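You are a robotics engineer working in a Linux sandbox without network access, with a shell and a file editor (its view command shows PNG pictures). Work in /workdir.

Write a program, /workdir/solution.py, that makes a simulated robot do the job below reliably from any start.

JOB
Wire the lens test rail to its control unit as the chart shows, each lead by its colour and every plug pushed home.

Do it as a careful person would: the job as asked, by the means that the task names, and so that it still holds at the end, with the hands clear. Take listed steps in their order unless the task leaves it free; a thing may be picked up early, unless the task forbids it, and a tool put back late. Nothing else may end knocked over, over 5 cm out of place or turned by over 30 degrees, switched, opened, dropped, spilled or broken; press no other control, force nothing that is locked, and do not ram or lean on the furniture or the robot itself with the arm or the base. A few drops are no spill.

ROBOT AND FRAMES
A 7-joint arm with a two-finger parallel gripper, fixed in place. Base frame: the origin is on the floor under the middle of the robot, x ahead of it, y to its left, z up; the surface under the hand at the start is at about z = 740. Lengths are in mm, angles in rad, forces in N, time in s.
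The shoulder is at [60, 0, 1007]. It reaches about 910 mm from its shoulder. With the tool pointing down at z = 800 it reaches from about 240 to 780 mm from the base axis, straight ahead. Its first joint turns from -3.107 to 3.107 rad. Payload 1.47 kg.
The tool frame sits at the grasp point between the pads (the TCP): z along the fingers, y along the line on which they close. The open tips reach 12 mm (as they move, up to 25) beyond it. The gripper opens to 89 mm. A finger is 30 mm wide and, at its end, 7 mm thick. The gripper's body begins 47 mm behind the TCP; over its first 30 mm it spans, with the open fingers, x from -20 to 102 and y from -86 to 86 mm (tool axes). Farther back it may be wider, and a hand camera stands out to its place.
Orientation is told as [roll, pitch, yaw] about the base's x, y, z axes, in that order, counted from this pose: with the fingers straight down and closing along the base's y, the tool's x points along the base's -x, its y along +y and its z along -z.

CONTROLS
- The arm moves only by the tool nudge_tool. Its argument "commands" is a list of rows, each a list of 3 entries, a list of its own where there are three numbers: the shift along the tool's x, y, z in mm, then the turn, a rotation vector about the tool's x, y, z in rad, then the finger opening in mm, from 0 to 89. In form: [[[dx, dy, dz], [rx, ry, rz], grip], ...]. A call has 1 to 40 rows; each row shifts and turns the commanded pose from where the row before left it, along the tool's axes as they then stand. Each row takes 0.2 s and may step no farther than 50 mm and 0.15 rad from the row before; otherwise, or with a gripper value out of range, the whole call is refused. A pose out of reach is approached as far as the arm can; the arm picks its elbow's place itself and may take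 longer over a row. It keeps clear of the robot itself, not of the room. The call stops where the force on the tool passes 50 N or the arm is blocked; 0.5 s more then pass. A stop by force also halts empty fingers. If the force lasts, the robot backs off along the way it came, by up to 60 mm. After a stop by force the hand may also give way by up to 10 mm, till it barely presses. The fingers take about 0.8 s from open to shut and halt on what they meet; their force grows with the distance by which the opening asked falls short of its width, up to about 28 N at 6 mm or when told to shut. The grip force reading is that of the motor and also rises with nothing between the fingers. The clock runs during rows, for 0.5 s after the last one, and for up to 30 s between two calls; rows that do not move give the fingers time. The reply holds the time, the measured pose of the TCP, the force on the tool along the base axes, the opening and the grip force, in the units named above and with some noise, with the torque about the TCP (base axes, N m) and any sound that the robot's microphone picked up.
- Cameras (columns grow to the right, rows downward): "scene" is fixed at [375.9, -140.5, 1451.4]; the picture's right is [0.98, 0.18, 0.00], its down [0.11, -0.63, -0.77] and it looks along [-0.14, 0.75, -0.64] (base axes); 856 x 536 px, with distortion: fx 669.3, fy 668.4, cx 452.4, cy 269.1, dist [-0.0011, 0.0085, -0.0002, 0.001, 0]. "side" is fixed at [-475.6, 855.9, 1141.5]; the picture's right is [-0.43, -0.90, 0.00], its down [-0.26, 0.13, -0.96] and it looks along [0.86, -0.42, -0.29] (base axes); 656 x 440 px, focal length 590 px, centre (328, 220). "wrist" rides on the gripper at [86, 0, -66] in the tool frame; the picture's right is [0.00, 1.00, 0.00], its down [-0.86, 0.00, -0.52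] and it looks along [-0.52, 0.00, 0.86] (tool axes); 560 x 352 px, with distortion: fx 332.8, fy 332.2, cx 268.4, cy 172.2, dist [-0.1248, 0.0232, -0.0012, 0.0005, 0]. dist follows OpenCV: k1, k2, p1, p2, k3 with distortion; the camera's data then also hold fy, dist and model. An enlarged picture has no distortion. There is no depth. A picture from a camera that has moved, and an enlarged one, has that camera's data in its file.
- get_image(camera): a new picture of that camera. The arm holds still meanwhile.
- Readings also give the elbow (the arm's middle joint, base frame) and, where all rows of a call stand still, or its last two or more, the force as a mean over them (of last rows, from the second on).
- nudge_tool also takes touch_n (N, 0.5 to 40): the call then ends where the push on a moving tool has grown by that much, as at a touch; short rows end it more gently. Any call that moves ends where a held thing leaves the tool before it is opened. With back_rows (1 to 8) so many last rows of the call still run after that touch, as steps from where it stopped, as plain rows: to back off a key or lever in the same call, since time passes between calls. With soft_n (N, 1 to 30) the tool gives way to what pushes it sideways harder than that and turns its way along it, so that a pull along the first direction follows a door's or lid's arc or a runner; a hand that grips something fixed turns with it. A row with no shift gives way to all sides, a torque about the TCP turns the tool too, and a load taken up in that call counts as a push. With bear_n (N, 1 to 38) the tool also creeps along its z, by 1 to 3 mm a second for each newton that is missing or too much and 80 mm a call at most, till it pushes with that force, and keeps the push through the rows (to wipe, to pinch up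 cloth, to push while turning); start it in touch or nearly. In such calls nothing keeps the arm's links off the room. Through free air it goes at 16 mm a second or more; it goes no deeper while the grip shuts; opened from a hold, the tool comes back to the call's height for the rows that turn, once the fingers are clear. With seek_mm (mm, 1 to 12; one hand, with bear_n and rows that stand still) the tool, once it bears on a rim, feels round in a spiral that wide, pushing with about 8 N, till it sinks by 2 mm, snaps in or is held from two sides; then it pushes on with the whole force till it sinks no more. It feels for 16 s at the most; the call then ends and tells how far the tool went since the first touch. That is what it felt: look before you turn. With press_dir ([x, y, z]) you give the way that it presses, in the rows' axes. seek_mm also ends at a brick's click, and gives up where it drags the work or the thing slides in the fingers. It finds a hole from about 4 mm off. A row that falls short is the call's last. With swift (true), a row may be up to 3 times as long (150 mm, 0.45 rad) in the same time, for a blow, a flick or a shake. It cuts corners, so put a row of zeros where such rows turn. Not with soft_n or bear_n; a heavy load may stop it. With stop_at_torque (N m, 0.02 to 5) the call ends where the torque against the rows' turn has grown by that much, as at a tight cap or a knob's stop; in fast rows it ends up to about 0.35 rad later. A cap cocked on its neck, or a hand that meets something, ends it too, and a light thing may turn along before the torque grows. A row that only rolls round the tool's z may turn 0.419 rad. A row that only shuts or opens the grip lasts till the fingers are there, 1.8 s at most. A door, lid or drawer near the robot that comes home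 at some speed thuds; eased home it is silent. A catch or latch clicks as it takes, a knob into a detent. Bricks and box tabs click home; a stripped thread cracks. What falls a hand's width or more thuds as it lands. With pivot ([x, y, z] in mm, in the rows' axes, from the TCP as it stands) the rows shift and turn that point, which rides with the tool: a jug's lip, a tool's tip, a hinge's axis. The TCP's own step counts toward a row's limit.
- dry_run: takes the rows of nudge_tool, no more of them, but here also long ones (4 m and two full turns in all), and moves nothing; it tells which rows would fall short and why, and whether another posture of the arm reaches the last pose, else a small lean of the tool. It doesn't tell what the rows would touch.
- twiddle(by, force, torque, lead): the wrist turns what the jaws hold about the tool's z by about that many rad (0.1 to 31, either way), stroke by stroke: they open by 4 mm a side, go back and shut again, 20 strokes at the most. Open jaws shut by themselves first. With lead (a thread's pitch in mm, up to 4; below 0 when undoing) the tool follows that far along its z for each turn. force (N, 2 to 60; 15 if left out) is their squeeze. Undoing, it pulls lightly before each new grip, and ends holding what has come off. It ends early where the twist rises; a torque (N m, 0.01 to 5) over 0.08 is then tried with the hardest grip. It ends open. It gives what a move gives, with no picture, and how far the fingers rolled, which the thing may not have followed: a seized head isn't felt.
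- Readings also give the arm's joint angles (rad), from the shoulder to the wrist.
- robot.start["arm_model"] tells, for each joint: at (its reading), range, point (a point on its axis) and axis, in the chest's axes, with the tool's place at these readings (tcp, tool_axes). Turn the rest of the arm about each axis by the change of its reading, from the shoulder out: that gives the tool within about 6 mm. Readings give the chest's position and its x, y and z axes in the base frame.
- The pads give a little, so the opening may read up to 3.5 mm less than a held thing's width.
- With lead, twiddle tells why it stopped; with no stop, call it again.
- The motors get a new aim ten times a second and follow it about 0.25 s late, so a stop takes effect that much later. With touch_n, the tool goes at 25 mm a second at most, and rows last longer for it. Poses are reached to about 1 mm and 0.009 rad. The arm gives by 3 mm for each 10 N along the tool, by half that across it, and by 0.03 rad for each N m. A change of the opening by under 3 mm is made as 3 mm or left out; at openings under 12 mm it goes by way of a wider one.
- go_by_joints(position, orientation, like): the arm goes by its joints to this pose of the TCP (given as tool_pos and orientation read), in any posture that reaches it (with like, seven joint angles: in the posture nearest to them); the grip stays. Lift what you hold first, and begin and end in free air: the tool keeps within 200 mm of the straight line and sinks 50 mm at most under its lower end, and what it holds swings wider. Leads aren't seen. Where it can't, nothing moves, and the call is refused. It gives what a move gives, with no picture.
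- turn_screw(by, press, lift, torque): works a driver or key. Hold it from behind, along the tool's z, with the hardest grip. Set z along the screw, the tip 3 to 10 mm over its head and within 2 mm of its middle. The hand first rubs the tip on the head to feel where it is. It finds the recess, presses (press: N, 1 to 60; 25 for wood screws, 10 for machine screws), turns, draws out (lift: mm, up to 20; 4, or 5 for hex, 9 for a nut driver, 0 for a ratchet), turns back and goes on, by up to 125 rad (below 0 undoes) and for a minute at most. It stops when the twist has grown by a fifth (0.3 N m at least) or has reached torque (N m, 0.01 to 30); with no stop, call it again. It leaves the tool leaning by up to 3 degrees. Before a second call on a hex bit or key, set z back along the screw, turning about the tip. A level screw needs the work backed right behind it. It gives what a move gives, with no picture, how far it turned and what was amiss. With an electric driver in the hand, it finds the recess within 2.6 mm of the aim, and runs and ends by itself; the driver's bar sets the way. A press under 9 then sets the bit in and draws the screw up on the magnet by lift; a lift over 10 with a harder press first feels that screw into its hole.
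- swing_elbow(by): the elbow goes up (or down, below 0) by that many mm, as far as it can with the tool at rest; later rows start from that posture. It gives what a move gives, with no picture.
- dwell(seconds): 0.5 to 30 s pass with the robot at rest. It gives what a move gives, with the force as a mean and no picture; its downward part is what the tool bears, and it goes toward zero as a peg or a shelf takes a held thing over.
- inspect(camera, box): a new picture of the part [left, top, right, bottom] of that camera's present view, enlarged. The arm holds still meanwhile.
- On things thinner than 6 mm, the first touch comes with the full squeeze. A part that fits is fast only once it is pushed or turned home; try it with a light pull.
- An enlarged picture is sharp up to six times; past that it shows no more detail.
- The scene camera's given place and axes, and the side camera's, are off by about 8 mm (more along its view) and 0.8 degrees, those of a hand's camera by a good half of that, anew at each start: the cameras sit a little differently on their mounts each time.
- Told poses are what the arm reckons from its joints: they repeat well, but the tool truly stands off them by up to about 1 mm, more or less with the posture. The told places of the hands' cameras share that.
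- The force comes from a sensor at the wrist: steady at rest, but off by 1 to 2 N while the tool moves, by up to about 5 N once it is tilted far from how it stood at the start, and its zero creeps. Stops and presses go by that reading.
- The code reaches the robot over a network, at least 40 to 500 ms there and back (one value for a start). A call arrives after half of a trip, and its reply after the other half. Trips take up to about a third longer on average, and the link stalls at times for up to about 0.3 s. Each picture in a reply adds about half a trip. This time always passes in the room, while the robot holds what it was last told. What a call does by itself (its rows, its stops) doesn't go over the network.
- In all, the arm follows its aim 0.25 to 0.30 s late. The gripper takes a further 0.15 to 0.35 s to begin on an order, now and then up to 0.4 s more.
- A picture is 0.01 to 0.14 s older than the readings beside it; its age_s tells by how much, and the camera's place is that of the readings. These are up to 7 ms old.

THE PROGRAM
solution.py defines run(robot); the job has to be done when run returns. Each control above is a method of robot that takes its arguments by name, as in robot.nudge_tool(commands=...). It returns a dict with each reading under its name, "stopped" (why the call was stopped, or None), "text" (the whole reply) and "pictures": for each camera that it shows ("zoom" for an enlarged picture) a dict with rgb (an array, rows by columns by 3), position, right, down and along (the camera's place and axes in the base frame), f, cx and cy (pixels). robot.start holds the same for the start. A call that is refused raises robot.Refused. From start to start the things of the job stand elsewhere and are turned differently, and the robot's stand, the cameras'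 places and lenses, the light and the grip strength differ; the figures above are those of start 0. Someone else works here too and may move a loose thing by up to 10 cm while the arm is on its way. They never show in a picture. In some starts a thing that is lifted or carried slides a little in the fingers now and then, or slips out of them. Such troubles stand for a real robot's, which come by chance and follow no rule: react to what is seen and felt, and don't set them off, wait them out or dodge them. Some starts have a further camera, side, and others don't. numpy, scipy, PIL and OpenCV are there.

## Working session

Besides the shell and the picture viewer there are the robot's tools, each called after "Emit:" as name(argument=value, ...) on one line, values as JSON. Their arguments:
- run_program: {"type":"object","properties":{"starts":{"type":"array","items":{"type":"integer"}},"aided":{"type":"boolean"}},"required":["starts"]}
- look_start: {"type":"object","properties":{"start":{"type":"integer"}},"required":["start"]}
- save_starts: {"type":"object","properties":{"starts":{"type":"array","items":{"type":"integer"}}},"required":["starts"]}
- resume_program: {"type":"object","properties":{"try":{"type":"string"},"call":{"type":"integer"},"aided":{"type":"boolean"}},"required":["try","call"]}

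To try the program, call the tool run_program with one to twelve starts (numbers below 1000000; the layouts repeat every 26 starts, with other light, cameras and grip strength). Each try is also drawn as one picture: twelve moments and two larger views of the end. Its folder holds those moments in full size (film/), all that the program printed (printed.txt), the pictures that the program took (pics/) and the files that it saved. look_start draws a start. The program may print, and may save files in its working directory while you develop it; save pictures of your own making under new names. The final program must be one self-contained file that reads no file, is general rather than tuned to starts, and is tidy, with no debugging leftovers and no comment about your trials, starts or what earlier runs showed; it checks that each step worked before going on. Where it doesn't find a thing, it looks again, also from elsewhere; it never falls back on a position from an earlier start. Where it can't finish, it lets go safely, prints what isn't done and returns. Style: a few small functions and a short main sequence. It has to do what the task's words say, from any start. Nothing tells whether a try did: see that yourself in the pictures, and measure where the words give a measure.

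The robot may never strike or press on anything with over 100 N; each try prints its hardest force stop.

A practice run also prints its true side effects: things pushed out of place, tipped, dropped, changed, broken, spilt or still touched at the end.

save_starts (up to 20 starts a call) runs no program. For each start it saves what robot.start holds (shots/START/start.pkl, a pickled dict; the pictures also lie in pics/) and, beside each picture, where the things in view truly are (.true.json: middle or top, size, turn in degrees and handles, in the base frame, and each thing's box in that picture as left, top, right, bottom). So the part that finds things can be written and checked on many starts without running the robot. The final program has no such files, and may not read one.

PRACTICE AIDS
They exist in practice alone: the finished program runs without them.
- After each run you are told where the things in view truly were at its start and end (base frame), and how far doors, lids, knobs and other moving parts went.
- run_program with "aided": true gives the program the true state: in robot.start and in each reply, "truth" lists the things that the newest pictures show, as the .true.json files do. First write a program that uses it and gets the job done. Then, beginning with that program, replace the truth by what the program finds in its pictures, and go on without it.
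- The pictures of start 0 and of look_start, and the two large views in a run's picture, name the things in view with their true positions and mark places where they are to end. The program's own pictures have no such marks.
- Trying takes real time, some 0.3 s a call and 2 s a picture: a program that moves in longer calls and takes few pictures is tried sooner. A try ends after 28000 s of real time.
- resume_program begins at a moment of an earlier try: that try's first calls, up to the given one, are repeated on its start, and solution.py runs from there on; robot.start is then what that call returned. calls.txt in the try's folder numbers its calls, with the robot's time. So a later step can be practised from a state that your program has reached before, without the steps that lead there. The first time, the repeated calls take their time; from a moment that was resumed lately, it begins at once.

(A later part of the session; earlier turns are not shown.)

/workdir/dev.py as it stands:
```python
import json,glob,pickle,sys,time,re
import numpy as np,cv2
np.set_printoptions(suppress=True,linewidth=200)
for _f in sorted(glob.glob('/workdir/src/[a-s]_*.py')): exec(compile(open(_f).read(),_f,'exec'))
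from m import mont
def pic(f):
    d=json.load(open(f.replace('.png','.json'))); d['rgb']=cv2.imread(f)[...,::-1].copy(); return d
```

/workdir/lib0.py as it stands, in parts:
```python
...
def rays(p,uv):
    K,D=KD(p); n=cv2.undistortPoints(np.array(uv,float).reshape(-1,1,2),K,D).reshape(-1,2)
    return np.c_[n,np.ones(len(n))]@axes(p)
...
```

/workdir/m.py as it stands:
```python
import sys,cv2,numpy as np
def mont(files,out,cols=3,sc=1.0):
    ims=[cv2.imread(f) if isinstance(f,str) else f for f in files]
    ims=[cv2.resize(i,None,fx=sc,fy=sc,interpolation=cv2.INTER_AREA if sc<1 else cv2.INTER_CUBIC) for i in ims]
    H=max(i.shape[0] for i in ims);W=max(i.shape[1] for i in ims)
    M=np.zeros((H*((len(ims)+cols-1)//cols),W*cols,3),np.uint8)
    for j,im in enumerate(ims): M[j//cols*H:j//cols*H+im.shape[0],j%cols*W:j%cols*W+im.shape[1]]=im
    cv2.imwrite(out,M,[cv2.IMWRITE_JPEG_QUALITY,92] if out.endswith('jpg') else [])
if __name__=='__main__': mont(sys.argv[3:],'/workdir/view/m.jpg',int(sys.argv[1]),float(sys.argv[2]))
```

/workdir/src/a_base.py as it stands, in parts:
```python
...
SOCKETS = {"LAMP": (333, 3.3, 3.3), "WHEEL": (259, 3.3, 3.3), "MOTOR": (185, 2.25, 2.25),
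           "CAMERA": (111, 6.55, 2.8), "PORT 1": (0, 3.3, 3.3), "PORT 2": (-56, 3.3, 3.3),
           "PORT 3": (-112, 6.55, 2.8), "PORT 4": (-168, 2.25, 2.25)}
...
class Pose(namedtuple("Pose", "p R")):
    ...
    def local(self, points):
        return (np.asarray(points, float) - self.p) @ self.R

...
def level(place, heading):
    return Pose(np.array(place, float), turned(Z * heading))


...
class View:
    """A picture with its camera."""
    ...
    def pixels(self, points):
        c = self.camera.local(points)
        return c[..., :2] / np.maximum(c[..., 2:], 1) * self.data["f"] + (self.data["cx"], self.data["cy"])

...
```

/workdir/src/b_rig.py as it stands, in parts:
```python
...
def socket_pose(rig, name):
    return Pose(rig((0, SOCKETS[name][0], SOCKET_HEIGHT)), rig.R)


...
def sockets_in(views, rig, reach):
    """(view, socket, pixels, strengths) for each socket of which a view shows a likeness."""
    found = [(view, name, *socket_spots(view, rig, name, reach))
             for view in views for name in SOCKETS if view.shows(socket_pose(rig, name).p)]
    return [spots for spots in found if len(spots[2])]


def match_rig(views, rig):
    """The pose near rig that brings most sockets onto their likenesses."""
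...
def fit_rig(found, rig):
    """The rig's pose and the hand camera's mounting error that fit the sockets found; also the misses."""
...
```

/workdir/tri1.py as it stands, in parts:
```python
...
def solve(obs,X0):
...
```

Emit:
run_program(starts=[1,2,3,4,5,6,7,8,9,10,11,13], aided=true)

```text
start 1: the program ran to its end; ended at 60 s after 27 calls; force stops 0; side effects: none; picture: runs/012_start1/film.png
truly, at the start (base frame, mm): yellow lead middle [423.0, 257.0, 742.0]; yellow plug middle [305.0, 361.0, 746.0], turned 40.0 degrees; yellow plug middle [342.0, 392.0, 746.0], turned 40.0 degrees; red lead middle [142.0, 706.0, 743.0]; red plug middle [199.0, 565.0, 746.0], turned -156.0 degrees; red plug middle [243.0, 585.0, 746.0], turned -156.0 degrees; white lead middle [289.0, 255.0, 740.0]; white plug middle [207.0, 389.0, 745.0], turned 23.0 degrees; white plug middle [251.0, 408.0, 745.0], turned 23.0 degrees; blue lead middle [184.0, 568.0, 742.0]; blue plug middle [281.0, 441.0, 746.0], turned -134.0 degrees; blue plug middle [314.0, 476.0, 746.0], turned -134.0 degrees
truly, at the end (base frame, mm): yellow lead middle [423.0, 257.0, 742.0]; yellow plug middle [305.0, 361.0, 746.0], turned 40.0 degrees; yellow plug middle [342.0, 392.0, 746.0], turned 40.0 degrees; red lead middle [142.0, 706.0, 743.0]; red plug middle [199.0, 565.0, 746.0], turned -156.0 degrees; red plug middle [243.0, 585.0, 746.0], turned -156.0 degrees; white lead middle [289.0, 255.0, 740.0]; white plug middle [207.0, 389.0, 745.0], turned 23.0 degrees; white plug middle [251.0, 408.0, 745.0], turned 23.0 degrees; blue lead middle [184.0, 568.0, 742.0]; blue plug middle [281.0, 441.0, 746.0], turned -134.0 degrees; blue plug middle [314.0, 476.0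, 746.0], turned -134.0 degrees
rough [412. 512. 740.] 46.0 [406.2 503.2 740. ] 44.8 0.8405913265494659
fit 18 11 0.28 [405.4  497.42 738.41] 45.04 [-3.6610e-01  1.7484e+00 -5.5469e+00 -2.9000e-03  2.0000e-04 -1.1000e-02]
fit 14 12 0.16 [405.27 497.17 738.76] 45.05 [-1.1583e+00  9.3030e-01 -5.8369e+00 -6.6000e-03  3.1000e-03 -1.1500e-02]
fit 13 12 0.15 [405.25 497.18 738.78] 45.04 [-1.1558e+00  1.1229e+00 -5.7739e+00 -5.8000e-03  3.2000e-03 -1.1400e-02]
[2.035, 0.559, -0.532, 1.632, -0.429, 0.869, 2.374] 29.6 39.180461406707764
[1.878, -0.258, -0.593, 2.018, -0.29, 1.134, 0.592] 36.7 46.7200653553009
yellow plug [-167.2  -25.3    7.2] 85
yellow plug [-119.1  -29.6    7.2] 85
red plug [-97.7 193.9   7.2] -111
red plug [-52.5 176.9   7.2] -111
white plug [-216.6   63.9    6.2] 68
white plug [-172.1   46.1    6.2] 68
blue plug [-127.6   48.2    7.2] -89
blue plug [-79.5  49.6   7.2] -89
[2.21, -0.618, -1.391, 2.307, -0.436, 0.969, -1.171] None
[1.737, 1.002, -0.712, 0.813, 0.417, 1.658, 2.398] None
[2.032, -0.668, -1.026, 2.597, -0.506, 0.827, -0.576] None
[1.838, 0.353, -0.59, 1.813, -0.031, 1.145, 2.056] None
68.13510632514954

start 2: the program crashed; ended at 144 s after 67 calls; force stops 0; side effects: none; picture: runs/012_start2/film.png
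truly, at the start (base frame, mm): yellow lead middle [501.0, 299.0, 742.0]; yellow plug middle [361.0, 371.0, 746.0], turned 54.0 degrees; yellow plug middle [389.0, 410.0, 746.0], turned 54.0 degrees; red lead middle [36.0, 617.0, 742.0]; red plug middle [168.0, 530.0, 746.0], turned -114.0 degrees; red plug middle [188.0, 574.0, 746.0], turned -114.0 degrees; white lead middle [367.0, 206.0, 742.0]; white plug middle [248.0, 310.0, 745.0], turned 40.0 degrees; white plug middle [285.0, 341.0, 745.0], turned 40.0 degrees; blue lead middle [-33.0, 548.0, 742.0]; blue plug middle [73.0, 428.0, 746.0], turned -130.0 degrees; blue plug middle [104.0, 465.0, 746.0], turned -130.0 degrees
truly, at the end (base frame, mm): yellow lead middle [501.0, 299.0, 742.0]; yellow plug middle [361.0, 371.0, 746.0], turned 54.0 degrees; yellow plug middle [389.0, 410.0, 746.0], turned 54.0 degrees; red lead middle [36.0, 617.0, 742.0]; red plug middle [168.0, 530.0, 746.0], turned -114.0 degrees; red plug middle [188.0, 574.0, 746.0], turned -114.0 degrees; white lead middle [367.0, 206.0, 742.0]; white plug middle [248.0, 310.0, 745.0], turned 40.0 degrees; white plug middle [285.0, 341.0, 745.0], turned 40.0 degrees; blue lead middle [-33.0, 548.0, 742.0]; blue plug middle [73.0, 428.0, 746.0], turned -130.0 degrees; blue plug middle [104.0, 465.0, 746.0], turned -130.0 degrees
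rough [331. 498. 740.] 43.3 [340.6 507.5 740. ] 46.8 0.8408547730549564
fit 15 6 1.62 [336.64 499.41 740.7 ] 47.09 [ 3.6459e+00  2.9893e+00  1.5215e+00  4.0000e-04  5.4000e-03 -1.4200e-02]
fit 14 5 1.06 [336.57 499.28 739.87] 47.05 [ 5.3195e+00  1.4386e+00 -7.2530e-01 -1.0200e-02  1.0000e-03 -2.0900e-02]
fit 11 7 0.41 [336.18 498.09 739.92] 47.11 [ 6.7701e+00  2.5543e+00 -4.5030e-01 -9.8000e-03 -1.7000e-03 -2.3500e-02]
Looking for the rig again: the sockets seen do not fit the rig
rough [331. 498. 740.] 43.3 [340.6 507.5 740. ] 46.9 0.841027470199565
fit 15 6 2.33 [337.01 498.94 741.22] 47.1 [ 3.5139e+00  2.3864e+00  3.8870e+00  2.6000e-03  8.7000e-03 -1.9800e-02]
fit 14 7 0.95 [335.31 497.36 741.24] 47.07 [ 6.2720e+00  1.1211e+00  7.3073e+00 -6.7000e-03  5.3000e-03 -2.3300e-02]
fit 16 10 0.24 [335.31 497.48 741.33] 46.98 [ 5.5693e+00  1.3398e+00  6.9892e+00 -6.4000e-03  8.0000e-03 -2.2100e-02]
Looking for the rig again: the sockets seen do not fit the rig
rough [331. 498. 740.] 43.3 [-195.   436.9  740. ] 145.8 0.5688880938142996
rough [331. 498. 740.] 43.3 [339.4 507.5 740. ] 46.8 0.8484112750734663
fit 15 4 2.19 [336.9  499.49 741.19] 46.39 [1.5237e+00 2.3123e+00 2.0905e+00 2.8000e-03 2.2000e-03 6.5000e-03]
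Looking for the rig again: too few sockets seen
rough [331. 498. 740.] 43.3 [ 49.3 380.7 740. ] 47.2 0.5513658612832356
rough [331. 498. 740.] 43.3 [356.9 496.3 740. ] 46.5 0.6473685673747588
fit 15 5 2.57 [337.41 499.83 740.92] 46.95 [ 4.3286e+00  1.6999e+00 -7.6380e-01 -7.0000e-04  9.0000e-04 -2.1300e-02]
fit 12 7 0.49 [337.15 497.92 739.95] 46.97 [ 4.7437e+00  9.9120e-01 -1.2364e+00 -1.1500e-02  3.3000e-03 -2.0000e-02]
fit 10 8 0.23 [336.23 498.11 739.38] 46.97 [ 3.94    4.4752 -3.0392 -0.0046  0.0072 -0.0168]
Looking for the rig again: the sockets seen do not fit the rig
Looking for the rig again: it found no way there; nothing moved
Traceback (most recent call last):
  File "solution.py", line 353, in run
    rig=find_rig(arm)
  File "solution.py", line 345, in find_rig
    raise Trouble("the rail and its control unit were not found")
<run_path>.Trouble: the rail and its control unit were not found

start 3: the program ran to its end; ended at 52 s after 27 calls; force stops 0; side effects: none; picture: runs/012_start3/film.png
truly, at the start (base frame, mm): yellow lead middle [392.0, 318.0, 742.0]; yellow plug middle [293.0, 440.0, 746.0], turned 30.0 degrees; yellow plug middle [334.0, 464.0, 746.0], turned 30.0 degrees; red lead middle [109.0, 641.0, 742.0]; red plug middle [226.0, 535.0, 746.0], turned -123.0 degrees; red plug middle [252.0, 576.0, 746.0], turned -123.0 degrees; white lead middle [289.0, 328.0, 742.0]; white plug middle [168.0, 429.0, 745.0], turned 41.0 degrees; white plug middle [204.0, 461.0, 745.0], turned 41.0 degrees; blue lead middle [-33.0, 651.0, 742.0]; blue plug middle [95.0, 555.0, 746.0], turned -119.0 degrees; blue plug middle [117.0, 597.0, 746.0], turned -117.0 degrees
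truly, at the end (base frame, mm): yellow lead middle [392.0, 318.0, 742.0]; yellow plug middle [293.0, 440.0, 746.0], turned 30.0 degrees; yellow plug middle [334.0, 464.0, 746.0], turned 30.0 degrees; red lead middle [109.0, 641.0, 742.0]; red plug middle [226.0, 535.0, 746.0], turned -123.0 degrees; red plug middle [252.0, 576.0, 746.0], turned -123.0 degrees; white lead middle [289.0, 328.0, 742.0]; white plug middle [168.0, 429.0, 745.0], turned 41.0 degrees; white plug middle [204.0, 461.0, 745.0], turned 41.0 degrees; blue lead middle [-33.0, 651.0, 742.0]; blue plug middle [95.0, 555.0, 746.0], turned -119.0 degrees; blue plug middle [117.0, 597.0, 746.0], turned -117.0 degrees
rough [401. 499. 740.] 43.8 [379.3 538.8 740. ] 45.5 0.881790918290866
fit 17 17 0.16 [374.52 534.92 741.68] 44.97 [ 5.0647e+00  1.7622e+00 -1.6222e+00 -3.0000e-03 -6.4000e-03 -4.6000e-03]
fit 20 18 0.19 [374.69 534.92 741.  ] 45.02 [ 5.7401e+00  1.9014e+00 -8.1680e-01 -2.2000e-03 -8.0000e-03 -5.7000e-03]
fit 20 19 0.22 [374.72 535.03 740.8 ] 45.02 [ 6.0132e+00  1.7406e+00 -7.7330e-01 -2.7000e-03 -9.0000e-03 -6.2000e-03]
[1.96, 0.665, -0.419, 1.429, -0.436, 0.97, 2.386] 27.4 35.5337553024292
[1.665, -0.127, -0.346, 1.929, -0.185, 1.122, 0.593] 33.7 41.41031312942505
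yellow plug [-125.    -9.4    5.2] 75
yellow plug [-79.  -21.4   5.2] 75
red plug [-105.2  105.2    5.2] -78
red plug [-57.8 115.8   5.2] -78
white plug [-221.1   71.3    4.2] 86
white plug [-173.    68.4    4.2] 86
blue plug [-183.6  212.     5.2] -74
blue plug [-138.3  226.1    5.2] -72
[1.723, -0.002, -0.85, 2.241, 0.314, 0.838, -1.422] None
[2.019, 0.63, -0.738, 1.508, 0.18, 1.239, 1.869] None
[2.183, -0.398, -1.065, 2.457, -0.159, 0.787, -1.042] None
[1.984, 0.604, -0.405, 1.408, 0.012, 1.306, 2.136] None
61.18947100639343

start 4: the program ran to its end; ended at 50 s after 27 calls; force stops 0; side effects: none; picture: runs/012_start4/film.png
truly, at the start (base frame, mm): yellow lead middle [442.0, 369.0, 742.0]; yellow plug middle [325.0, 476.0, 746.0], turned 39.0 degrees; yellow plug middle [363.0, 506.0, 746.0], turned 39.0 degrees; red lead middle [128.0, 667.0, 743.0]; red plug middle [209.0, 529.0, 746.0], turned -144.0 degrees; red plug middle [245.0, 567.0, 746.0], turned -146.0 degrees; white lead middle [407.0, 288.0, 742.0]; white plug middle [260.0, 345.0, 745.0], turned 60.0 degrees; white plug middle [284.0, 387.0, 745.0], turned 60.0 degrees; blue lead middle [167.0, 606.0, 744.0]; blue plug middle [211.0, 442.0, 746.0], turned -157.0 degrees; blue plug middle [247.0, 481.0, 746.0], turned -163.0 degrees
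truly, at the end (base frame, mm): yellow lead middle [442.0, 369.0, 742.0]; yellow plug middle [325.0, 476.0, 746.0], turned 39.0 degrees; yellow plug middle [363.0, 506.0, 746.0], turned 39.0 degrees; red lead middle [128.0, 667.0, 743.0]; red plug middle [209.0, 529.0, 746.0], turned -144.0 degrees; red plug middle [245.0, 567.0, 746.0], turned -146.0 degrees; white lead middle [407.0, 288.0, 742.0]; white plug middle [260.0, 345.0, 745.0], turned 60.0 degrees; white plug middle [284.0, 387.0, 745.0], turned 60.0 degrees; blue lead middle [167.0, 606.0, 744.0]; blue plug middle [211.0, 442.0, 746.0], turned -157.0 degrees; blue plug middle [247.0, 481.0, 746.0], turned -163.0 degrees
rough [422. 494. 740.] 43.4 [413.1 508.1 740. ] 46.1 0.8557596452572024
fit 14 11 0.19 [409.84 501.81 739.49] 45.06 [ 1.4304 -0.177  -0.3386 -0.0024  0.0064  0.0059]
fit 18 15 0.2 [409.72 501.44 740.19] 45.08 [ 1.7981 -0.1863 -1.2828 -0.0039  0.0051  0.0068]
fit 18 15 0.23 [409.76 501.43 740.18] 45.08 [ 1.4564 -0.5695 -1.1191 -0.0051  0.0064  0.0072]
[3.06, -0.726, -1.574, 2.145, -1.491, 1.222, 2.653] 24.1 32.84626340866089
[2.864, -0.89, -1.096, 1.922, -0.988, 1.569, 1.07] 30.8 39.932822942733765
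yellow plug [-77.9  42.1   5.8] 84
yellow plug [-29.8  36.3   5.8] 84
red plug [-122.2  161.6    5.8] -99
red plug [-69.9 163.    5.8] -101
white plug [-216.5   -4.4    4.8] 105
white plug [-169.8    8.3    4.8] 105
blue plug [-182.4   98.8    5.8] -112
blue plug [-129.4  100.8    5.8] -118
[2.847, -1.438, -1.335, 1.883, -1.22, 1.55, -0.618] None
[3.061, -0.908, -1.567, 2.012, -1.197, 1.189, 1.127] None
[2.487, -1.407, -1.276, 2.227, -1.045, 1.557, -0.991] None
[2.009, 0.49, -0.754, 1.681, 0.173, 1.299, 2.389] None
62.68385362625122

start 5: the program ran to its end; ended at 57 s after 27 calls; force stops 0; side effects: none; picture: runs/012_start5/film.png
truly, at the start (base frame, mm): yellow lead middle [510.0, 52.0, 744.0]; yellow plug middle [506.0, 209.0, 746.0], turned -8.0 degrees; yellow plug middle [554.0, 205.0, 746.0], turned -5.0 degrees; red lead middle [491.0, 563.0, 743.0]; red plug middle [486.0, 413.0, 746.0], turned 172.0 degrees; red plug middle [529.0, 407.0, 746.0], turned -173.0 degrees; white lead middle [465.0, 116.0, 743.0]; white plug middle [371.0, 242.0, 745.0], turned 30.0 degrees; white plug middle [412.0, 265.0, 745.0], turned 23.0 degrees; blue lead middle [444.0, 535.0, 743.0]; blue plug middle [378.0, 388.0, 746.0], turned 161.0 degrees; blue plug middle [423.0, 378.0, 746.0], turned 169.0 degrees
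truly, at the end (base frame, mm): yellow lead middle [510.0, 52.0, 744.0]; yellow plug middle [506.0, 209.0, 746.0], turned -8.0 degrees; yellow plug middle [554.0, 205.0, 746.0], turned -5.0 degrees; red lead middle [491.0, 563.0, 743.0]; red plug middle [486.0, 413.0, 746.0], turned 172.0 degrees; red plug middle [529.0, 407.0, 746.0], turned -173.0 degrees; white lead middle [465.0, 116.0, 743.0]; white plug middle [371.0, 242.0, 745.0], turned 30.0 degrees; white plug middle [412.0, 265.0, 745.0], turned 23.0 degrees; blue lead middle [444.0, 535.0, 743.0]; blue plug middle [378.0, 388.0, 746.0], turned 161.0 degrees; blue plug middle [423.0, 378.0, 746.0], turned 169.0 degrees
rough [592. 194. 740.] 1.1 [596.9 205.7 740. ] 0.7 0.8588790636928513
fit 19 14 0.17 [595.4  212.67 738.57] -0.15 [-3.4346e+00 -1.0234e+00 -2.5781e+00  2.2000e-03 -1.3000e-03  2.1000e-03]
fit 20 20 0.15 [594.92 212.88 739.92] -0.13 [-4.1078e+00 -8.3760e-01 -4.2848e+00  9.0000e-04  3.0000e-04  2.3000e-03]
fit 20 20 0.13 [594.89 212.86 740.03] -0.11 [-3.9746e+00 -9.1330e-01 -4.3687e+00  6.0000e-04 -1.0000e-04  2.2000e-03]
[1.243, 0.641, -0.309, 1.421, -0.503, 1.08, 2.525] 27.0 34.723029136657715
[1.028, -0.197, -0.291, 1.993, -0.243, 1.162, 0.819] 33.8 41.460084676742554
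yellow plug [-88.9  -4.    6. ] 82
yellow plug [-40.9  -7.9   6. ] 85
red plug [-109.3  199.9    6. ] -98
red plug [-66.3 194.    6. ] -83
white plug [-224.    28.7    5. ] 120
white plug [-183.    51.8    5. ] 113
blue plug [-217.2  174.7    6. ] -109
blue plug [-172.2  164.8    6. ] -101
[1.225, -0.035, -0.995, 2.267, 0.278, 0.826, -1.386] None
[1.114, 1.094, -0.735, 0.627, 0.469, 1.74, 2.412] None
[1.649, -0.485, -1.216, 2.391, -0.246, 0.96, -1.475] None
[1.302, 0.623, -0.489, 1.377, 0.188, 1.44, 2.714] None
65.37758255004883

start 6: the program ran to its end; ended at 63 s after 27 calls; force stops 0; side effects: none; picture: runs/012_start6/film.png
truly, at the start (base frame, mm): yellow lead middle [502.0, 19.0, 742.0]; yellow plug middle [500.0, 175.0, 746.0], turned -5.0 degrees; yellow plug middle [548.0, 171.0, 746.0], turned -9.0 degrees; red lead middle [514.0, 428.0, 743.0]; red plug middle [493.0, 278.0, 746.0], turned 178.0 degrees; red plug middle [540.0, 266.0, 746.0], turned 179.0 degrees; white lead middle [420.0, 63.0, 742.0]; white plug middle [383.0, 217.0, 745.0], turned 11.0 degrees; white plug middle [431.0, 220.0, 745.0], turned 7.0 degrees; blue lead middle [479.0, 482.0, 743.0]; blue plug middle [382.0, 355.0, 746.0], turned 151.0 degrees; blue plug middle [424.0, 332.0, 746.0], turned 154.0 degrees
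truly, at the end (base frame, mm): yellow lead middle [502.0, 19.0, 742.0]; yellow plug middle [500.0, 175.0, 746.0], turned -5.0 degrees; yellow plug middle [548.0, 171.0, 746.0], turned -9.0 degrees; red lead middle [514.0, 428.0, 743.0]; red plug middle [493.0, 278.0, 746.0], turned 178.0 degrees; red plug middle [540.0, 266.0, 746.0], turned 179.0 degrees; white lead middle [420.0, 63.0, 742.0]; white plug middle [383.0, 217.0, 745.0], turned 11.0 degrees; white plug middle [431.0, 220.0, 745.0], turned 7.0 degrees; blue lead middle [479.0, 482.0, 743.0]; blue plug middle [382.0, 355.0, 746.0], turned 151.0 degrees; blue plug middle [424.0, 332.0, 746.0], turned 154.0 degrees
rough [619. 166. 740.] 1.6 [593.1 160.7 740. ] 0.3 0.8550494271603567
fit 20 20 0.17 [594.63 163.13 739.35] -0.02 [ 1.8805e+00  1.1556e+00  2.2030e-01  8.9000e-03 -2.0000e-04 -4.6000e-03]
fit 20 20 0.2 [594.62 163.14 739.34] -0.02 [ 1.7381e+00  1.0518e+00  1.5790e-01  8.4000e-03  3.0000e-04 -4.3000e-03]
fit 20 20 0.16 [594.43 163.12 739.67] -0.02 [ 1.6701e+00  1.5361e+00 -4.8400e-02  9.9000e-03  7.0000e-04 -4.5000e-03]
[0.993, 0.492, -0.019, 1.613, -0.712, 1.068, 2.637] 30.5 38.77316665649414
[0.782, -0.298, -0.147, 2.096, -0.211, 1.147, 0.709] 38.5 46.9610059261322
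yellow plug [-94.4  11.8   6.3] 85
yellow plug [-46.4   7.9   6.3] 81
red plug [-101.5  114.8    6.3] -92
red plug [-54.5 102.9   6.3] -91
white plug [-211.5   53.8    5.3] 101
white plug [-163.5   56.8    5.3] 97
blue plug [-212.5  191.8    6.3] -119
blue plug [-170.5  168.8    6.3] -116
[1.049, -0.07, -0.892, 2.29, 0.251, 0.848, -1.487] None
[1.154, 0.518, -0.522, 1.566, 0.061, 1.278, 2.25] None
[1.381, -0.572, -1.038, 2.527, -0.309, 0.897, -1.164] None
[0.225, 0.703, 0.932, 1.466, -0.541, 1.513, -2.998] None
73.58270454406738

start 7: the program crashed; ended at 148 s after 81 calls; force stops 0; side effects: none; picture: runs/012_start7/film.png
truly, at the start (base frame, mm): yellow lead middle [446.0, 245.0, 743.0]; yellow plug middle [394.0, 392.0, 746.0], turned 9.0 degrees; yellow plug middle [442.0, 404.0, 746.0], turned 12.0 degrees; red lead middle [244.0, 571.0, 742.0]; red plug middle [338.0, 454.0, 746.0], turned -146.0 degrees; red plug middle [378.0, 481.0, 746.0], turned -146.0 degrees; white lead middle [399.0, 280.0, 744.0]; white plug middle [258.0, 349.0, 745.0], turned 58.0 degrees; white plug middle [283.0, 388.0, 745.0], turned 51.0 degrees; blue lead middle [52.0, 469.0, 723.0]; blue plug middle [200.0, 418.0, 746.0], turned -96.0 degrees; blue plug middle [205.0, 466.0, 746.0], turned -95.0 degrees
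truly, at the end (base frame, mm): yellow lead middle [446.0, 245.0, 743.0]; yellow plug middle [394.0, 392.0, 746.0], turned 9.0 degrees; yellow plug middle [442.0, 404.0, 746.0], turned 12.0 degrees; red lead middle [244.0, 571.0, 742.0]; red plug middle [338.0, 454.0, 746.0], turned -146.0 degrees; red plug middle [378.0, 481.0, 746.0], turned -146.0 degrees; white lead middle [399.0, 280.0, 744.0]; white plug middle [258.0, 349.0, 745.0], turned 58.0 degrees; white plug middle [283.0, 388.0, 745.0], turned 51.0 degrees; blue lead middle [52.0, 469.0, 723.0]; blue plug middle [200.0, 418.0, 746.0], turned -96.0 degrees; blue plug middle [205.0, 466.0, 746.0], turned -95.0 degrees
rough [416. 514. 740.] 46.3 [425.  513.7 740. ] 45.8 0.8571703829696186
fit 11 10 0.26 [404.24 505.67 740.11] 44.93 [-2.7747e+00  3.8070e+00  2.2722e+00 -7.0000e-04 -3.3000e-03  9.0000e-04]
fit 11 11 0.22 [404.3  505.54 740.11] 44.93 [-2.7793e+00  3.6187e+00  2.3476e+00 -2.0000e-03 -3.4000e-03  1.5000e-03]
fit 11 11 0.21 [404.28 505.53 740.08] 44.93 [-2.7614e+00  4.1732e+00  2.3958e+00  1.0000e-04 -3.5000e-03  1.6000e-03]
Looking for the rig again: the sockets seen do not fit the rig
rough [416. 514. 740.] 46.3 [425.  513.1 740. ] 45.8 0.8605563106014921
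fit 11 10 0.26 [404.31 508.87 740.43] 44.89 [-1.6755e+00  9.4920e-01  2.2651e+00 -8.0000e-04 -1.4000e-03  2.2000e-03]
fit 10 10 0.2 [404.36 505.58 740.25] 44.89 [-2.3225e+00  3.6896e+00  2.2012e+00 -1.9000e-03 -3.9000e-03  1.7000e-03]
fit 11 11 0.22 [404.12 505.29 740.26] 44.89 [-3.0828e+00  3.8740e+00  2.1186e+00 -2.0000e-03 -2.1000e-03  2.6000e-03]
Looking for the rig again: the sockets seen do not fit the rig
rough [416. 514. 740.] 46.3 [-197.5  440.6  740. ] 141.8 0.5888965689179998
rough [416. 514. 740.] 46.3 [425.  513.7 740. ] 45.9 0.860113684228455
fit 10 10 0.25 [404.16 505.54 740.1 ] 44.95 [-2.6717e+00  3.4636e+00  2.0365e+00 -2.4000e-03 -3.6000e-03  3.0000e-04]
fit 11 11 0.17 [404.28 505.6  740.11] 44.95 [-2.7441e+00  3.7019e+00  2.1562e+00 -1.3000e-03 -2.9000e-03  8.0000e-04]
fit 11 11 0.24 [404.34 505.61 740.06] 44.95 [-2.6829e+00  3.7647e+00  1.9913e+00 -1.1000e-03 -3.1000e-03  1.1000e-03]
Looking for the rig again: the sockets seen do not fit the rig
rough [416. 514. 740.] 46.3 [-365.   121.3  740. ] 114.8 0.4768374699699984
rough [416. 514. 740.] 46.3 [430.7 516.8 740. ] 45.2 0.7426054572465857
Looking for the rig again: too few sockets seen
rough [416. 514. 740.] 46.3 [-483.8  -60.   740. ] -137.9 0.6169728750462967
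Looking for the rig again: too few sockets seen
Traceback (most recent call last):
  File "solution.py", line 353, in run
    rig=find_rig(arm)
  File "solution.py", line 345, in find_rig
    raise Trouble("the rail and its control unit were not found")
<run_path>.Trouble: the rail and its control unit were not found

start 8: the program ran to its end; ended at 51 s after 27 calls; force stops 0; side effects: none; picture: runs/012_start8/film.png
truly, at the start (base frame, mm): yellow lead middle [535.0, 185.0, 743.0]; yellow plug middle [446.0, 312.0, 746.0], turned 31.0 degrees; yellow plug middle [485.0, 334.0, 746.0], turned 20.0 degrees; red lead middle [216.0, 631.0, 742.0]; red plug middle [290.0, 492.0, 746.0], turned -143.0 degrees; red plug middle [328.0, 521.0, 746.0], turned -143.0 degrees; white lead middle [495.0, 138.0, 742.0]; white plug middle [372.0, 239.0, 745.0], turned 41.0 degrees; white plug middle [411.0, 269.0, 745.0], turned 33.0 degrees; blue lead middle [52.0, 465.0, 720.0]; blue plug middle [198.0, 412.0, 746.0], turned -96.0 degrees; blue plug middle [204.0, 460.0, 746.0], turned -96.0 degrees
truly, at the end (base frame, mm): yellow lead middle [535.0, 185.0, 743.0]; yellow plug middle [446.0, 312.0, 746.0], turned 31.0 degrees; yellow plug middle [485.0, 334.0, 746.0], turned 20.0 degrees; red lead middle [216.0, 631.0, 742.0]; red plug middle [290.0, 492.0, 746.0], turned -143.0 degrees; red plug middle [328.0, 521.0, 746.0], turned -143.0 degrees; white lead middle [495.0, 138.0, 742.0]; white plug middle [372.0, 239.0, 745.0], turned 41.0 degrees; white plug middle [411.0, 269.0, 745.0], turned 33.0 degrees; blue lead middle [52.0, 465.0, 720.0]; blue plug middle [198.0, 412.0, 746.0], turned -96.0 degrees; blue plug middle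 [204.0, 460.0, 746.0], turned -96.0 degrees
rough [445. 479. 740.] 44.9 [450. 475. 740.] 44.4 0.8266146171050975
fit 14 13 0.13 [444.92 464.33 739.5 ] 44.88 [-3.1586e+00  3.2804e+00 -7.5083e+00 -5.2000e-03 -2.9000e-03  4.7000e-03]
fit 20 14 0.23 [445.37 465.18 738.19] 44.97 [-3.3165e+00  1.4979e+00 -6.5875e+00 -9.4000e-03 -3.0000e-03  3.3000e-03]
fit 20 17 0.23 [445.41 465.21 738.23] 44.99 [-3.3520e+00  1.5103e+00 -6.7732e+00 -9.4000e-03 -2.7000e-03  3.0000e-03]
[2.086, 0.504, -0.665, 1.768, -0.407, 0.771, 2.314] 26.2 36.53723430633545
[1.988, -0.372, -0.763, 2.061, -0.401, 1.147, 0.576] 32.9 43.20246195793152
yellow plug [-107.9 -108.8    7.8] 76
yellow plug [ -64.8 -120.8    7.8] 65
red plug [-91.  128.8   7.8] -98
red plug [-43.6 122.5   7.8] -98
white plug [-211.8 -108.1    6.8] 86
white plug [-163.  -114.4    6.8] 78
blue plug [-212.6  137.3    7.8] -51
blue plug [-174.4  167.     7.8] -51
[2.314, -0.88, -1.592, 2.002, -0.696, 1.162, -1.122] None
[2.136, 0.59, -1.082, 1.789, 0.298, 1.07, 1.426] None
[2.007, -1.077, -1.351, 2.253, -0.82, 1.325, -1.199] None
[1.95, -0.08, -0.429, 2.299, -0.347, 0.955, 1.833] None
62.44191789627075

start 9: the program ran to its end; ended at 52 s after 27 calls; force stops 0; side effects: none; picture: runs/012_start9/film.png
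truly, at the start (base frame, mm): yellow lead middle [428.0, 4.0, 742.0]; yellow plug middle [467.0, 157.0, 746.0], turned -23.0 degrees; yellow plug middle [511.0, 138.0, 746.0], turned -23.0 degrees; red lead middle [440.0, 454.0, 742.0]; red plug middle [424.0, 297.0, 746.0], turned -177.0 degrees; red plug middle [472.0, 300.0, 746.0], turned -177.0 degrees; white lead middle [276.0, -9.0, 735.0]; white plug middle [337.0, 135.0, 745.0], turned -32.0 degrees; white plug middle [378.0, 109.0, 745.0], turned -32.0 degrees; blue lead middle [319.0, 365.0, 742.0]; blue plug middle [316.0, 205.0, 746.0], turned -172.0 degrees; blue plug middle [364.0, 212.0, 746.0], turned -172.0 degrees
truly, at the end (base frame, mm): yellow lead middle [428.0, 4.0, 742.0]; yellow plug middle [467.0, 157.0, 746.0], turned -23.0 degrees; yellow plug middle [511.0, 138.0, 746.0], turned -23.0 degrees; red lead middle [440.0, 454.0, 742.0]; red plug middle [424.0, 297.0, 746.0], turned -177.0 degrees; red plug middle [472.0, 300.0, 746.0], turned -177.0 degrees; white lead middle [276.0, -9.0, 735.0]; white plug middle [337.0, 135.0, 745.0], turned -32.0 degrees; white plug middle [378.0, 109.0, 745.0], turned -32.0 degrees; blue lead middle [319.0, 365.0, 742.0]; blue plug middle [316.0, 205.0, 746.0], turned -172.0 degrees; blue plug middle [364.0, 212.0, 746.0], turned -172.0 degrees
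rough [571.  81. 740.] -0.2 [546.3 107.5 740. ] 0.3 0.8038750581972696
fit 20 20 0.17 [543.47 113.29 738.47] -0.01 [ 1.0197 -0.531  -1.7946  0.0033 -0.0085 -0.0021]
fit 20 20 0.23 [543.4  113.31 738.66] -0.01 [ 1.2094 -0.6134 -1.9398  0.0029 -0.0093 -0.0027]
fit 20 20 0.2 [543.41 113.3  738.57] -0.01 [ 1.3577 -0.6586 -1.8068  0.0028 -0.0098 -0.0027]
[0.077, 0.513, 1.094, 1.883, -1.141, 1.318, 2.923] 27.4 33.59719467163086
[-1.194, 1.019, 2.346, 2.21, -0.911, 1.674, 1.293] 33.9 40.06962823867798
yellow plug [-76.4  43.7   7.4] 67
yellow plug [-32.4  24.7   7.4] 67
red plug [-119.5  183.7    7.4] -87
red plug [-71.5 186.7   7.4] -87
white plug [-206.4   21.6    6.4] 58
white plug [-165.4   -4.3    6.4] 58
blue plug [-227.4   91.6    7.4] -82
blue plug [-179.4   98.6    7.4] -82
[-1.354, 1.639, 1.969, 2.423, -1.29, 1.634, -0.073] None
[-0.147, 0.953, 1.473, 1.679, -1.0, 1.679, 2.976] None
[-1.745, 1.787, 2.157, 2.873, -1.094, 1.674, 0.136] None
[-1.007, 0.335, 2.009, 2.32, -0.483, 1.222, 2.714] None
58.0456976890564

start 10: the program ran to its end; ended at 54 s after 27 calls; force stops 0; side effects: none; picture: runs/012_start10/film.png
truly, at the start (base frame, mm): yellow lead middle [493.0, 279.0, 742.0]; yellow plug middle [351.0, 346.0, 746.0], turned 56.0 degrees; yellow plug middle [377.0, 386.0, 746.0], turned 56.0 degrees; red lead middle [155.0, 575.0, 743.0]; red plug middle [243.0, 461.0, 746.0], turned -154.0 degrees; red plug middle [287.0, 482.0, 746.0], turned -154.0 degrees; white lead middle [313.0, 210.0, 742.0]; white plug middle [197.0, 318.0, 745.0], turned 38.0 degrees; white plug middle [235.0, 348.0, 745.0], turned 38.0 degrees; blue lead middle [32.0, 670.0, 742.0]; blue plug middle [109.0, 530.0, 746.0], turned -143.0 degrees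; blue plug middle [147.0, 559.0, 746.0], turned -143.0 degrees
truly, at the end (base frame, mm): yellow lead middle [493.0, 279.0, 742.0]; yellow plug middle [351.0, 346.0, 746.0], turned 56.0 degrees; yellow plug middle [377.0, 386.0, 746.0], turned 56.0 degrees; red lead middle [155.0, 575.0, 743.0]; red plug middle [243.0, 461.0, 746.0], turned -154.0 degrees; red plug middle [287.0, 482.0, 746.0], turned -154.0 degrees; white lead middle [313.0, 210.0, 742.0]; white plug middle [197.0, 318.0, 745.0], turned 38.0 degrees; white plug middle [235.0, 348.0, 745.0], turned 38.0 degrees; blue lead middle [32.0, 670.0, 742.0]; blue plug middle [109.0, 530.0, 746.0], turned -143.0 degrees; blue plug middle [147.0, 559.0, 746.0], turned -143.0 degrees
rough [371. 495. 740.] 45.6 [343.1 501.3 740. ] 45.8 0.8609682807455644
fit 20 20 0.17 [339.85 501.28 739.77] 45.04 [-5.9330e-01 -3.0593e+00  2.4138e+00 -2.1000e-03  4.1000e-03  1.4000e-03]
fit 20 20 0.16 [339.77 501.3  739.84] 45.04 [-9.0500e-02 -3.2394e+00  2.2664e+00 -3.1000e-03  2.2000e-03  9.0000e-04]
fit 20 20 0.16 [339.79 501.26 739.89] 45.04 [-3.9840e-01 -2.8851e+00  2.1575e+00 -1.9000e-03  3.3000e-03  1.4000e-03]
[1.97, 0.524, -0.305, 1.604, -0.565, 0.99, 2.525] 25.8 34.65656924247742
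[1.82, -0.29, -0.403, 2.072, -0.286, 1.141, 0.724] 31.9 41.577176094055176
yellow plug [-101.9 -117.6    6.1] 101
yellow plug [ -55.3 -107.8    6.1] 101
red plug [-96.9  40.    6.1] -109
red plug [-50.9  23.7   6.1] -109
white plug [-230.6  -28.5    5.1] 83
white plug [-182.5  -34.1    5.1] 83
blue plug [-142.7  183.6    6.1] -98
blue plug [-95.4 177.2   6.1] -98
[2.461, -0.545, -1.686, 2.073, -0.339, 1.082, -1.6] None
[2.023, 0.604, -0.871, 1.593, 0.278, 1.319, 2.225] None
[2.073, -1.168, -1.119, 2.639, -0.841, 1.215, -0.653] None
[1.984, 0.672, -0.541, 1.333, 0.166, 1.412, 2.389] None
66.43392062187195

start 11: the program ran to its end; ended at 64 s after 27 calls; force stops 0; side effects: none; picture: runs/012_start11/film.png
truly, at the start (base frame, mm): yellow lead middle [456.0, 356.0, 742.0]; yellow plug middle [346.0, 436.0, 746.0], turned 75.0 degrees; yellow plug middle [358.0, 482.0, 746.0], turned 75.0 degrees; red lead middle [153.0, 630.0, 743.0]; red plug middle [281.0, 537.0, 746.0], turned -121.0 degrees; red plug middle [300.0, 579.0, 746.0], turned -117.0 degrees; white lead middle [386.0, 265.0, 742.0]; white plug middle [258.0, 357.0, 745.0], turned 45.0 degrees; white plug middle [292.0, 392.0, 745.0], turned 45.0 degrees; blue lead middle [100.0, 602.0, 743.0]; blue plug middle [193.0, 467.0, 746.0], turned -139.0 degrees; blue plug middle [220.0, 505.0, 746.0], turned -127.0 degrees
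truly, at the end (base frame, mm): yellow lead middle [456.0, 356.0, 742.0]; yellow plug middle [346.0, 436.0, 746.0], turned 75.0 degrees; yellow plug middle [358.0, 482.0, 746.0], turned 75.0 degrees; red lead middle [153.0, 630.0, 743.0]; red plug middle [281.0, 537.0, 746.0], turned -121.0 degrees; red plug middle [300.0, 579.0, 746.0], turned -117.0 degrees; white lead middle [386.0, 265.0, 742.0]; white plug middle [258.0, 357.0, 745.0], turned 45.0 degrees; white plug middle [292.0, 392.0, 745.0], turned 45.0 degrees; blue lead middle [100.0, 602.0, 743.0]; blue plug middle [193.0, 467.0, 746.0], turned -139.0 degrees; blue plug middle [220.0, 505.0, 746.0], turned -127.0 degrees
rough [392. 546. 740.] 43.3 [383.7 541.2 740. ] 45.7 0.8480800292110217
fit 16 16 0.09 [375.21 536.7  740.92] 45.06 [ 3.35200e-01  4.55200e-01  1.10427e+01  7.00000e-04  2.30000e-03
 -5.80000e-03]
fit 20 20 0.1 [375.53 536.94 740.27] 45.08 [ 4.78300e-01  4.23900e-01  1.19238e+01  1.60000e-03  1.80000e-03
 -6.30000e-03]
fit 20 20 0.12 [375.49 536.93 740.32] 45.09 [ 3.62700e-01  2.44500e-01  1.18339e+01  8.00000e-04  2.30000e-03
 -6.50000e-03]
[1.965, 0.66, -0.435, 1.438, -0.414, 0.956, 2.361] 31.9 37.63750433921814
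[1.681, -0.126, -0.358, 1.925, -0.192, 1.124, 0.602] 39.2 44.89695692062378
yellow plug [-92.3 -50.4   5.7] 120
yellow plug [-51.2 -26.4   5.7] 120
red plug [-66.7  67.    5.7] -76
red plug [-23.5  83.2   5.7] -72
white plug [-210.4  -43.8    4.7] 90
white plug [-161.6  -43.2    4.7] 90
blue plug [-178.4   79.9    5.7] -94
blue plug [-132.4   87.6    5.7] -82
[1.307, 0.476, -0.637, 1.651, 0.501, 1.286, -2.367] None
[1.939, 0.668, -0.771, 1.471, 0.215, 1.227, 1.737] None
[2.049, -0.501, -1.204, 2.412, -0.271, 0.918, -1.304] None
[1.789, 0.386, -0.367, 1.712, -0.056, 1.232, 2.316] None
67.68655061721802

start 13: the program ran to its end; ended at 51 s after 27 calls; force stops 0; side effects: none; picture: runs/012_start13/film.png
truly, at the start (base frame, mm): yellow lead middle [409.0, 342.0, 742.0]; yellow plug middle [278.0, 436.0, 746.0], turned 23.0 degrees; yellow plug middle [323.0, 454.0, 746.0], turned 23.0 degrees; red lead middle [112.0, 501.0, 742.0]; red plug middle [212.0, 375.0, 746.0], turned -131.0 degrees; red plug middle [239.0, 418.0, 746.0], turned -144.0 degrees; white lead middle [425.0, 157.0, 742.0]; white plug middle [329.0, 282.0, 745.0], turned 29.0 degrees; white plug middle [371.0, 305.0, 745.0], turned 29.0 degrees; blue lead middle [87.0, 588.0, 743.0]; blue plug middle [180.0, 458.0, 746.0], turned -139.0 degrees; blue plug middle [213.0, 490.0, 746.0], turned -135.0 degrees
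truly, at the end (base frame, mm): yellow lead middle [409.0, 342.0, 742.0]; yellow plug middle [278.0, 436.0, 746.0], turned 23.0 degrees; yellow plug middle [323.0, 454.0, 746.0], turned 23.0 degrees; red lead middle [112.0, 501.0, 742.0]; red plug middle [212.0, 375.0, 746.0], turned -131.0 degrees; red plug middle [239.0, 418.0, 746.0], turned -144.0 degrees; white lead middle [425.0, 157.0, 742.0]; white plug middle [329.0, 282.0, 745.0], turned 29.0 degrees; white plug middle [371.0, 305.0, 745.0], turned 29.0 degrees; blue lead middle [87.0, 588.0, 743.0]; blue plug middle [180.0, 458.0, 746.0], turned -139.0 degrees; blue plug middle [213.0, 490.0, 746.0], turned -135.0 degrees
rough [420. 531. 740.] 46.6 [418.7 501.9 740. ] 45.7 0.8545523192516684
fit 18 18 0.12 [410.07 500.26 739.13] 45.0 [-0.0773  1.293   1.0197 -0.0031 -0.004  -0.0028]
fit 18 18 0.11 [409.99 500.18 739.33] 45.0 [-0.2422  1.3203  0.8672 -0.0032 -0.0034 -0.0025]
fit 18 18 0.11 [410.02 500.22 739.25] 45.01 [-0.2948  1.338   0.8661 -0.003  -0.0032 -0.0026]
[3.058, -0.74, -1.569, 2.145, -1.496, 1.234, 2.656] 24.5 34.03933000564575
[2.862, -0.899, -1.093, 1.932, -0.998, 1.573, 1.075] 30.9 41.3785982131958
yellow plug [-138.8   48.     6.8] 68
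yellow plug [-94.2  28.9   6.8] 68
red plug [-228.6   51.5    6.8] -86
red plug [-179.1   62.8    6.8] -99
white plug [-211.6  -97.     5.8] 74
white plug [-165.6 -110.4    5.8] 74
blue plug [-192.5  132.8    6.8] -94
blue plug [-146.5  132.1    6.8] -90
[2.634, -1.461, -1.271, 2.241, -1.243, 1.487, -0.199] None
[2.002, 0.049, -0.572, 2.15, -0.211, 1.1, 2.257] None
[2.007, -1.157, -1.265, 2.414, -0.892, 1.278, -0.799] None
[1.881, 0.36, -0.442, 1.763, -0.033, 1.22, 2.321] None
65.41278719902039
```

```bash
cd /workdir && cat > x2.py <<'EOF'
from dev import *
import io,contextlib
for st in (1,2,3,4,5,7,8,9,13):
    run=f'012_start{st}'
    fs=sorted(glob.glob(f'runs/{run}/pics/*_zoom.png'))
    txt=[l for l in open(f'runs/{run}/printed.txt') if l.startswith('rough')]
    n=[float(v) for v in re.findall(r'-?\d+\.?\d*',txt[0])]
    rig=level(n[4:7],np.radians(n[7]))
    views=[View(pic(f)) for f in fs[1:7]]
    rig=match_rig(views,rig)
    found=sockets_in(views,rig,7)
    rig,err,m=fit_rig(found,rig)
    views=[View(v.data,err) for v in views]
    found=sockets_in(views,rig,16)
    out=[]
    for name in SOCKETS:
        A=np.zeros((3,3));b=np.zeros(3);k=0;rays=[]
        for v,nm,px,s in found:
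            if nm!=name: continue
            d=v.camera.R@np.r_[(px[0]-(v.data['cx'],v.data['cy']))/v.data['f'],1]; d/=np.linalg.norm(d)
            P=np.eye(3)-np.outer(d,d);A+=P;b+=P@v.camera.p;k+=1;rays.append((P,v.camera.p))
        if k>=2:
            p=np.linalg.solve(A,b); r=max(np.linalg.norm(P@(p-c)) for P,c in rays)
            out.append(f"{name[:3]+name[-1]} {k} {(rig.local(p)-(0,SOCKETS[name][0],48)).round(1)} r{r:.1f}")
        else: out.append(f"{name[:3]+name[-1]} {k}")
    print(st,' | '.join(out))
EOF
python3 x2.py
```

```text
1 LAMP 1 | WHEL 3 [-11.5  -2.9  23.4] r0.1 | MOTR 3 [  9.4  -5.8 -22.6] r4.2 | CAMA 2 [ 2.1 -2.2 -4.4] r0.1 | POR1 2 [-183.9 -137.1  381.1] r3.5 | POR2 3 [-22.8  -3.8  49.6] r4.0 | POR3 3 [-46.5  16.1  98.1] r3.1 | POR4 2 [-55.6  47.8 118.3] r2.3
2 LAMP 2 [-4.4 -7.7 11. ] r0.7 | WHEL 3 [-24.3  -8.9  49.6] r1.4 | MOTR 3 [-87.9  32.9 186.8] r4.8 | CAMA 2 [-84.8  95.  185.2] r1.2 | POR1 2 [-13.   -8.5  28.9] r0.9 | POR2 3 [-34.6  -8.1  71.3] r1.5 | POR3 3 [-35.8   8.9  72.9] r1.5 | POR4 2 [-60.8  48.1 127.9] r0.8
3 LAMP 2 [-2.9 -3.   5.6] r0.0 | WHEL 3 [-7.2 -2.4 13.6] r0.8 | MOTR 3 [-6.5  1.9 12.5] r0.8 | CAMA 2 [  5.5  -5.7 -12.5] r0.5 | POR1 2 [-1.4 -1.2  2.8] r0.1 | POR2 3 [-2.  -0.5  4. ] r0.2 | POR3 3 [-2.3  0.6  5. ] r0.2 | POR4 2 [ 2.9 -2.2 -6.4] r0.2
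4 LAMP 0 | WHEL 2 [ 14.8   4.3 -30.3] r0.2 | MOTR 3 [ 0.1 -0.1 -0.4] r0.3 | CAMA 3 [ 0.2 -0.2 -0.5] r0.3 | POR1 2 [-1.3 -1.4  3.2] r0.2 | POR2 3 [-11.   -3.8  24.5] r0.6 | POR3 3 [-11.    2.3  24.5] r0.6 | POR4 2 [-21.4  17.3  47.8] r0.2
5 LAMP 2 [ 2.1  2.3 -4.4] r0.0 | WHEL 3 [ 1.7  0.6 -3. ] r0.3 | MOTR 3 [ 1.8 -0.5 -3.5] r0.4 | CAMA 2 [-0.5  0.8  1.3] r0.3 | POR1 2 [ 0.2  0.2 -0.5] r0.0 | POR2 3 [-2.1 -0.6  4.9] r0.4 | POR3 3 [-2.3  0.6  5.2] r0.4 | POR4 2 [-4.2  3.7  9.4] r0.3
7 LAMP 0 | WHEL 2 [ 15.5   7.4 -35.2] r0.1 | MOTR 3 [  7.4  -3.1 -22.6] r4.6 | CAMA 3 [  6.7  -6.4 -13.7] r1.1 | POR1 1 | POR2 3 [-110.6  -47.7  270.4] r6.2 | POR3 3 [-97.3  16.9 237. ] r6.5 | POR4 2 [-12.4   8.7  28.2] r1.8
8 LAMP 2 [ 1.3  1.9 -4.3] r0.2 | WHEL 3 [-1.8 -0.3  3.5] r0.7 | MOTR 3 [-1.8  1.   3.6] r0.8 | CAMA 2 [-0.8  1.1  2.2] r0.1 | POR1 2 [-9.2 -7.1 21.6] r0.2 | POR2 3 [-0.6  0.3  1.6] r0.6 | POR3 3 [-1.   0.9  2.6] r0.6 | POR4 2 [ 1.4 -0.8 -3.2] r0.4
9 LAMP 2 [ 3.3  3.5 -6.9] r0.0 | WHEL 3 [ 0.4  0.  -0.9] r0.2 | MOTR 3 [-0.2 -0.1  0.3] r0.2 | CAMA 2 [-1.5  1.4  3.4] r0.0 | POR1 2 [-3.7 -3.2  8. ] r0.0 | POR2 3 [-1.1 -0.2  2.2] r0.2 | POR3 3 [-0.3  0.2  0.7] r0.1 | POR4 2 [ 1.1 -0.6 -2.5] r0.0
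13 LAMP 0 | WHEL 2 [-1.4 -0.4  2.7] r0.1 | MOTR 3 [ 0.  -0.1 -0. ] r0.1 | CAMA 3 [0.1 0.  0.1] r0.1 | POR1 2 [ 0.6  0.7 -1.5] r0.1 | POR2 3 [-0.5 -0.1  0.9] r0.1 | POR3 3 [-0.  -0.  -0.1] r0.1 | POR4 2 [-0.2  0.2  0.5] r0.0
```

```bash
cd /workdir && cat > x3.py <<'EOF'
from dev import *
ims=[]
for st in (2,7):
    run=f'012_start{st}'
    fs=sorted(glob.glob(f'runs/{run}/pics/*_zoom.png'))
    txt=[l for l in open(f'runs/{run}/printed.txt') if l.startswith('rough')]
    n=[float(v) for v in re.findall(r'-?\d+\.?\d*',txt[0])]
    rig=level(n[4:7],np.radians(n[7]))
    views=[View(pic(f)) for f in fs[1:7]]
    rig=match_rig(views,rig)
    found=sockets_in(views,rig,7)
    rig,err,m=fit_rig(found,rig)
    views=[View(v.data,err) for v in views]
    found=sockets_in(views,rig,16)
    for v in views:
        im=v.rgb[...,::-1].copy()
        for name in SOCKETS:
            cv2.drawMarker(im,tuple(int(round(x)) for x in v.pixels(socket_pose(rig,name).p)),(0,255,0),cv2.MARKER_CROSS,5)
        for vv,nm,px,s in found:
            if vv is v: cv2.circle(im,tuple(int(round(x)) for x in px[0]),11,(0,0,255),1)
        ims.append(im)
mont(ims,'view/m.jpg',3,1)
EOF
python3 x3.py
```

```text
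(no output)
```

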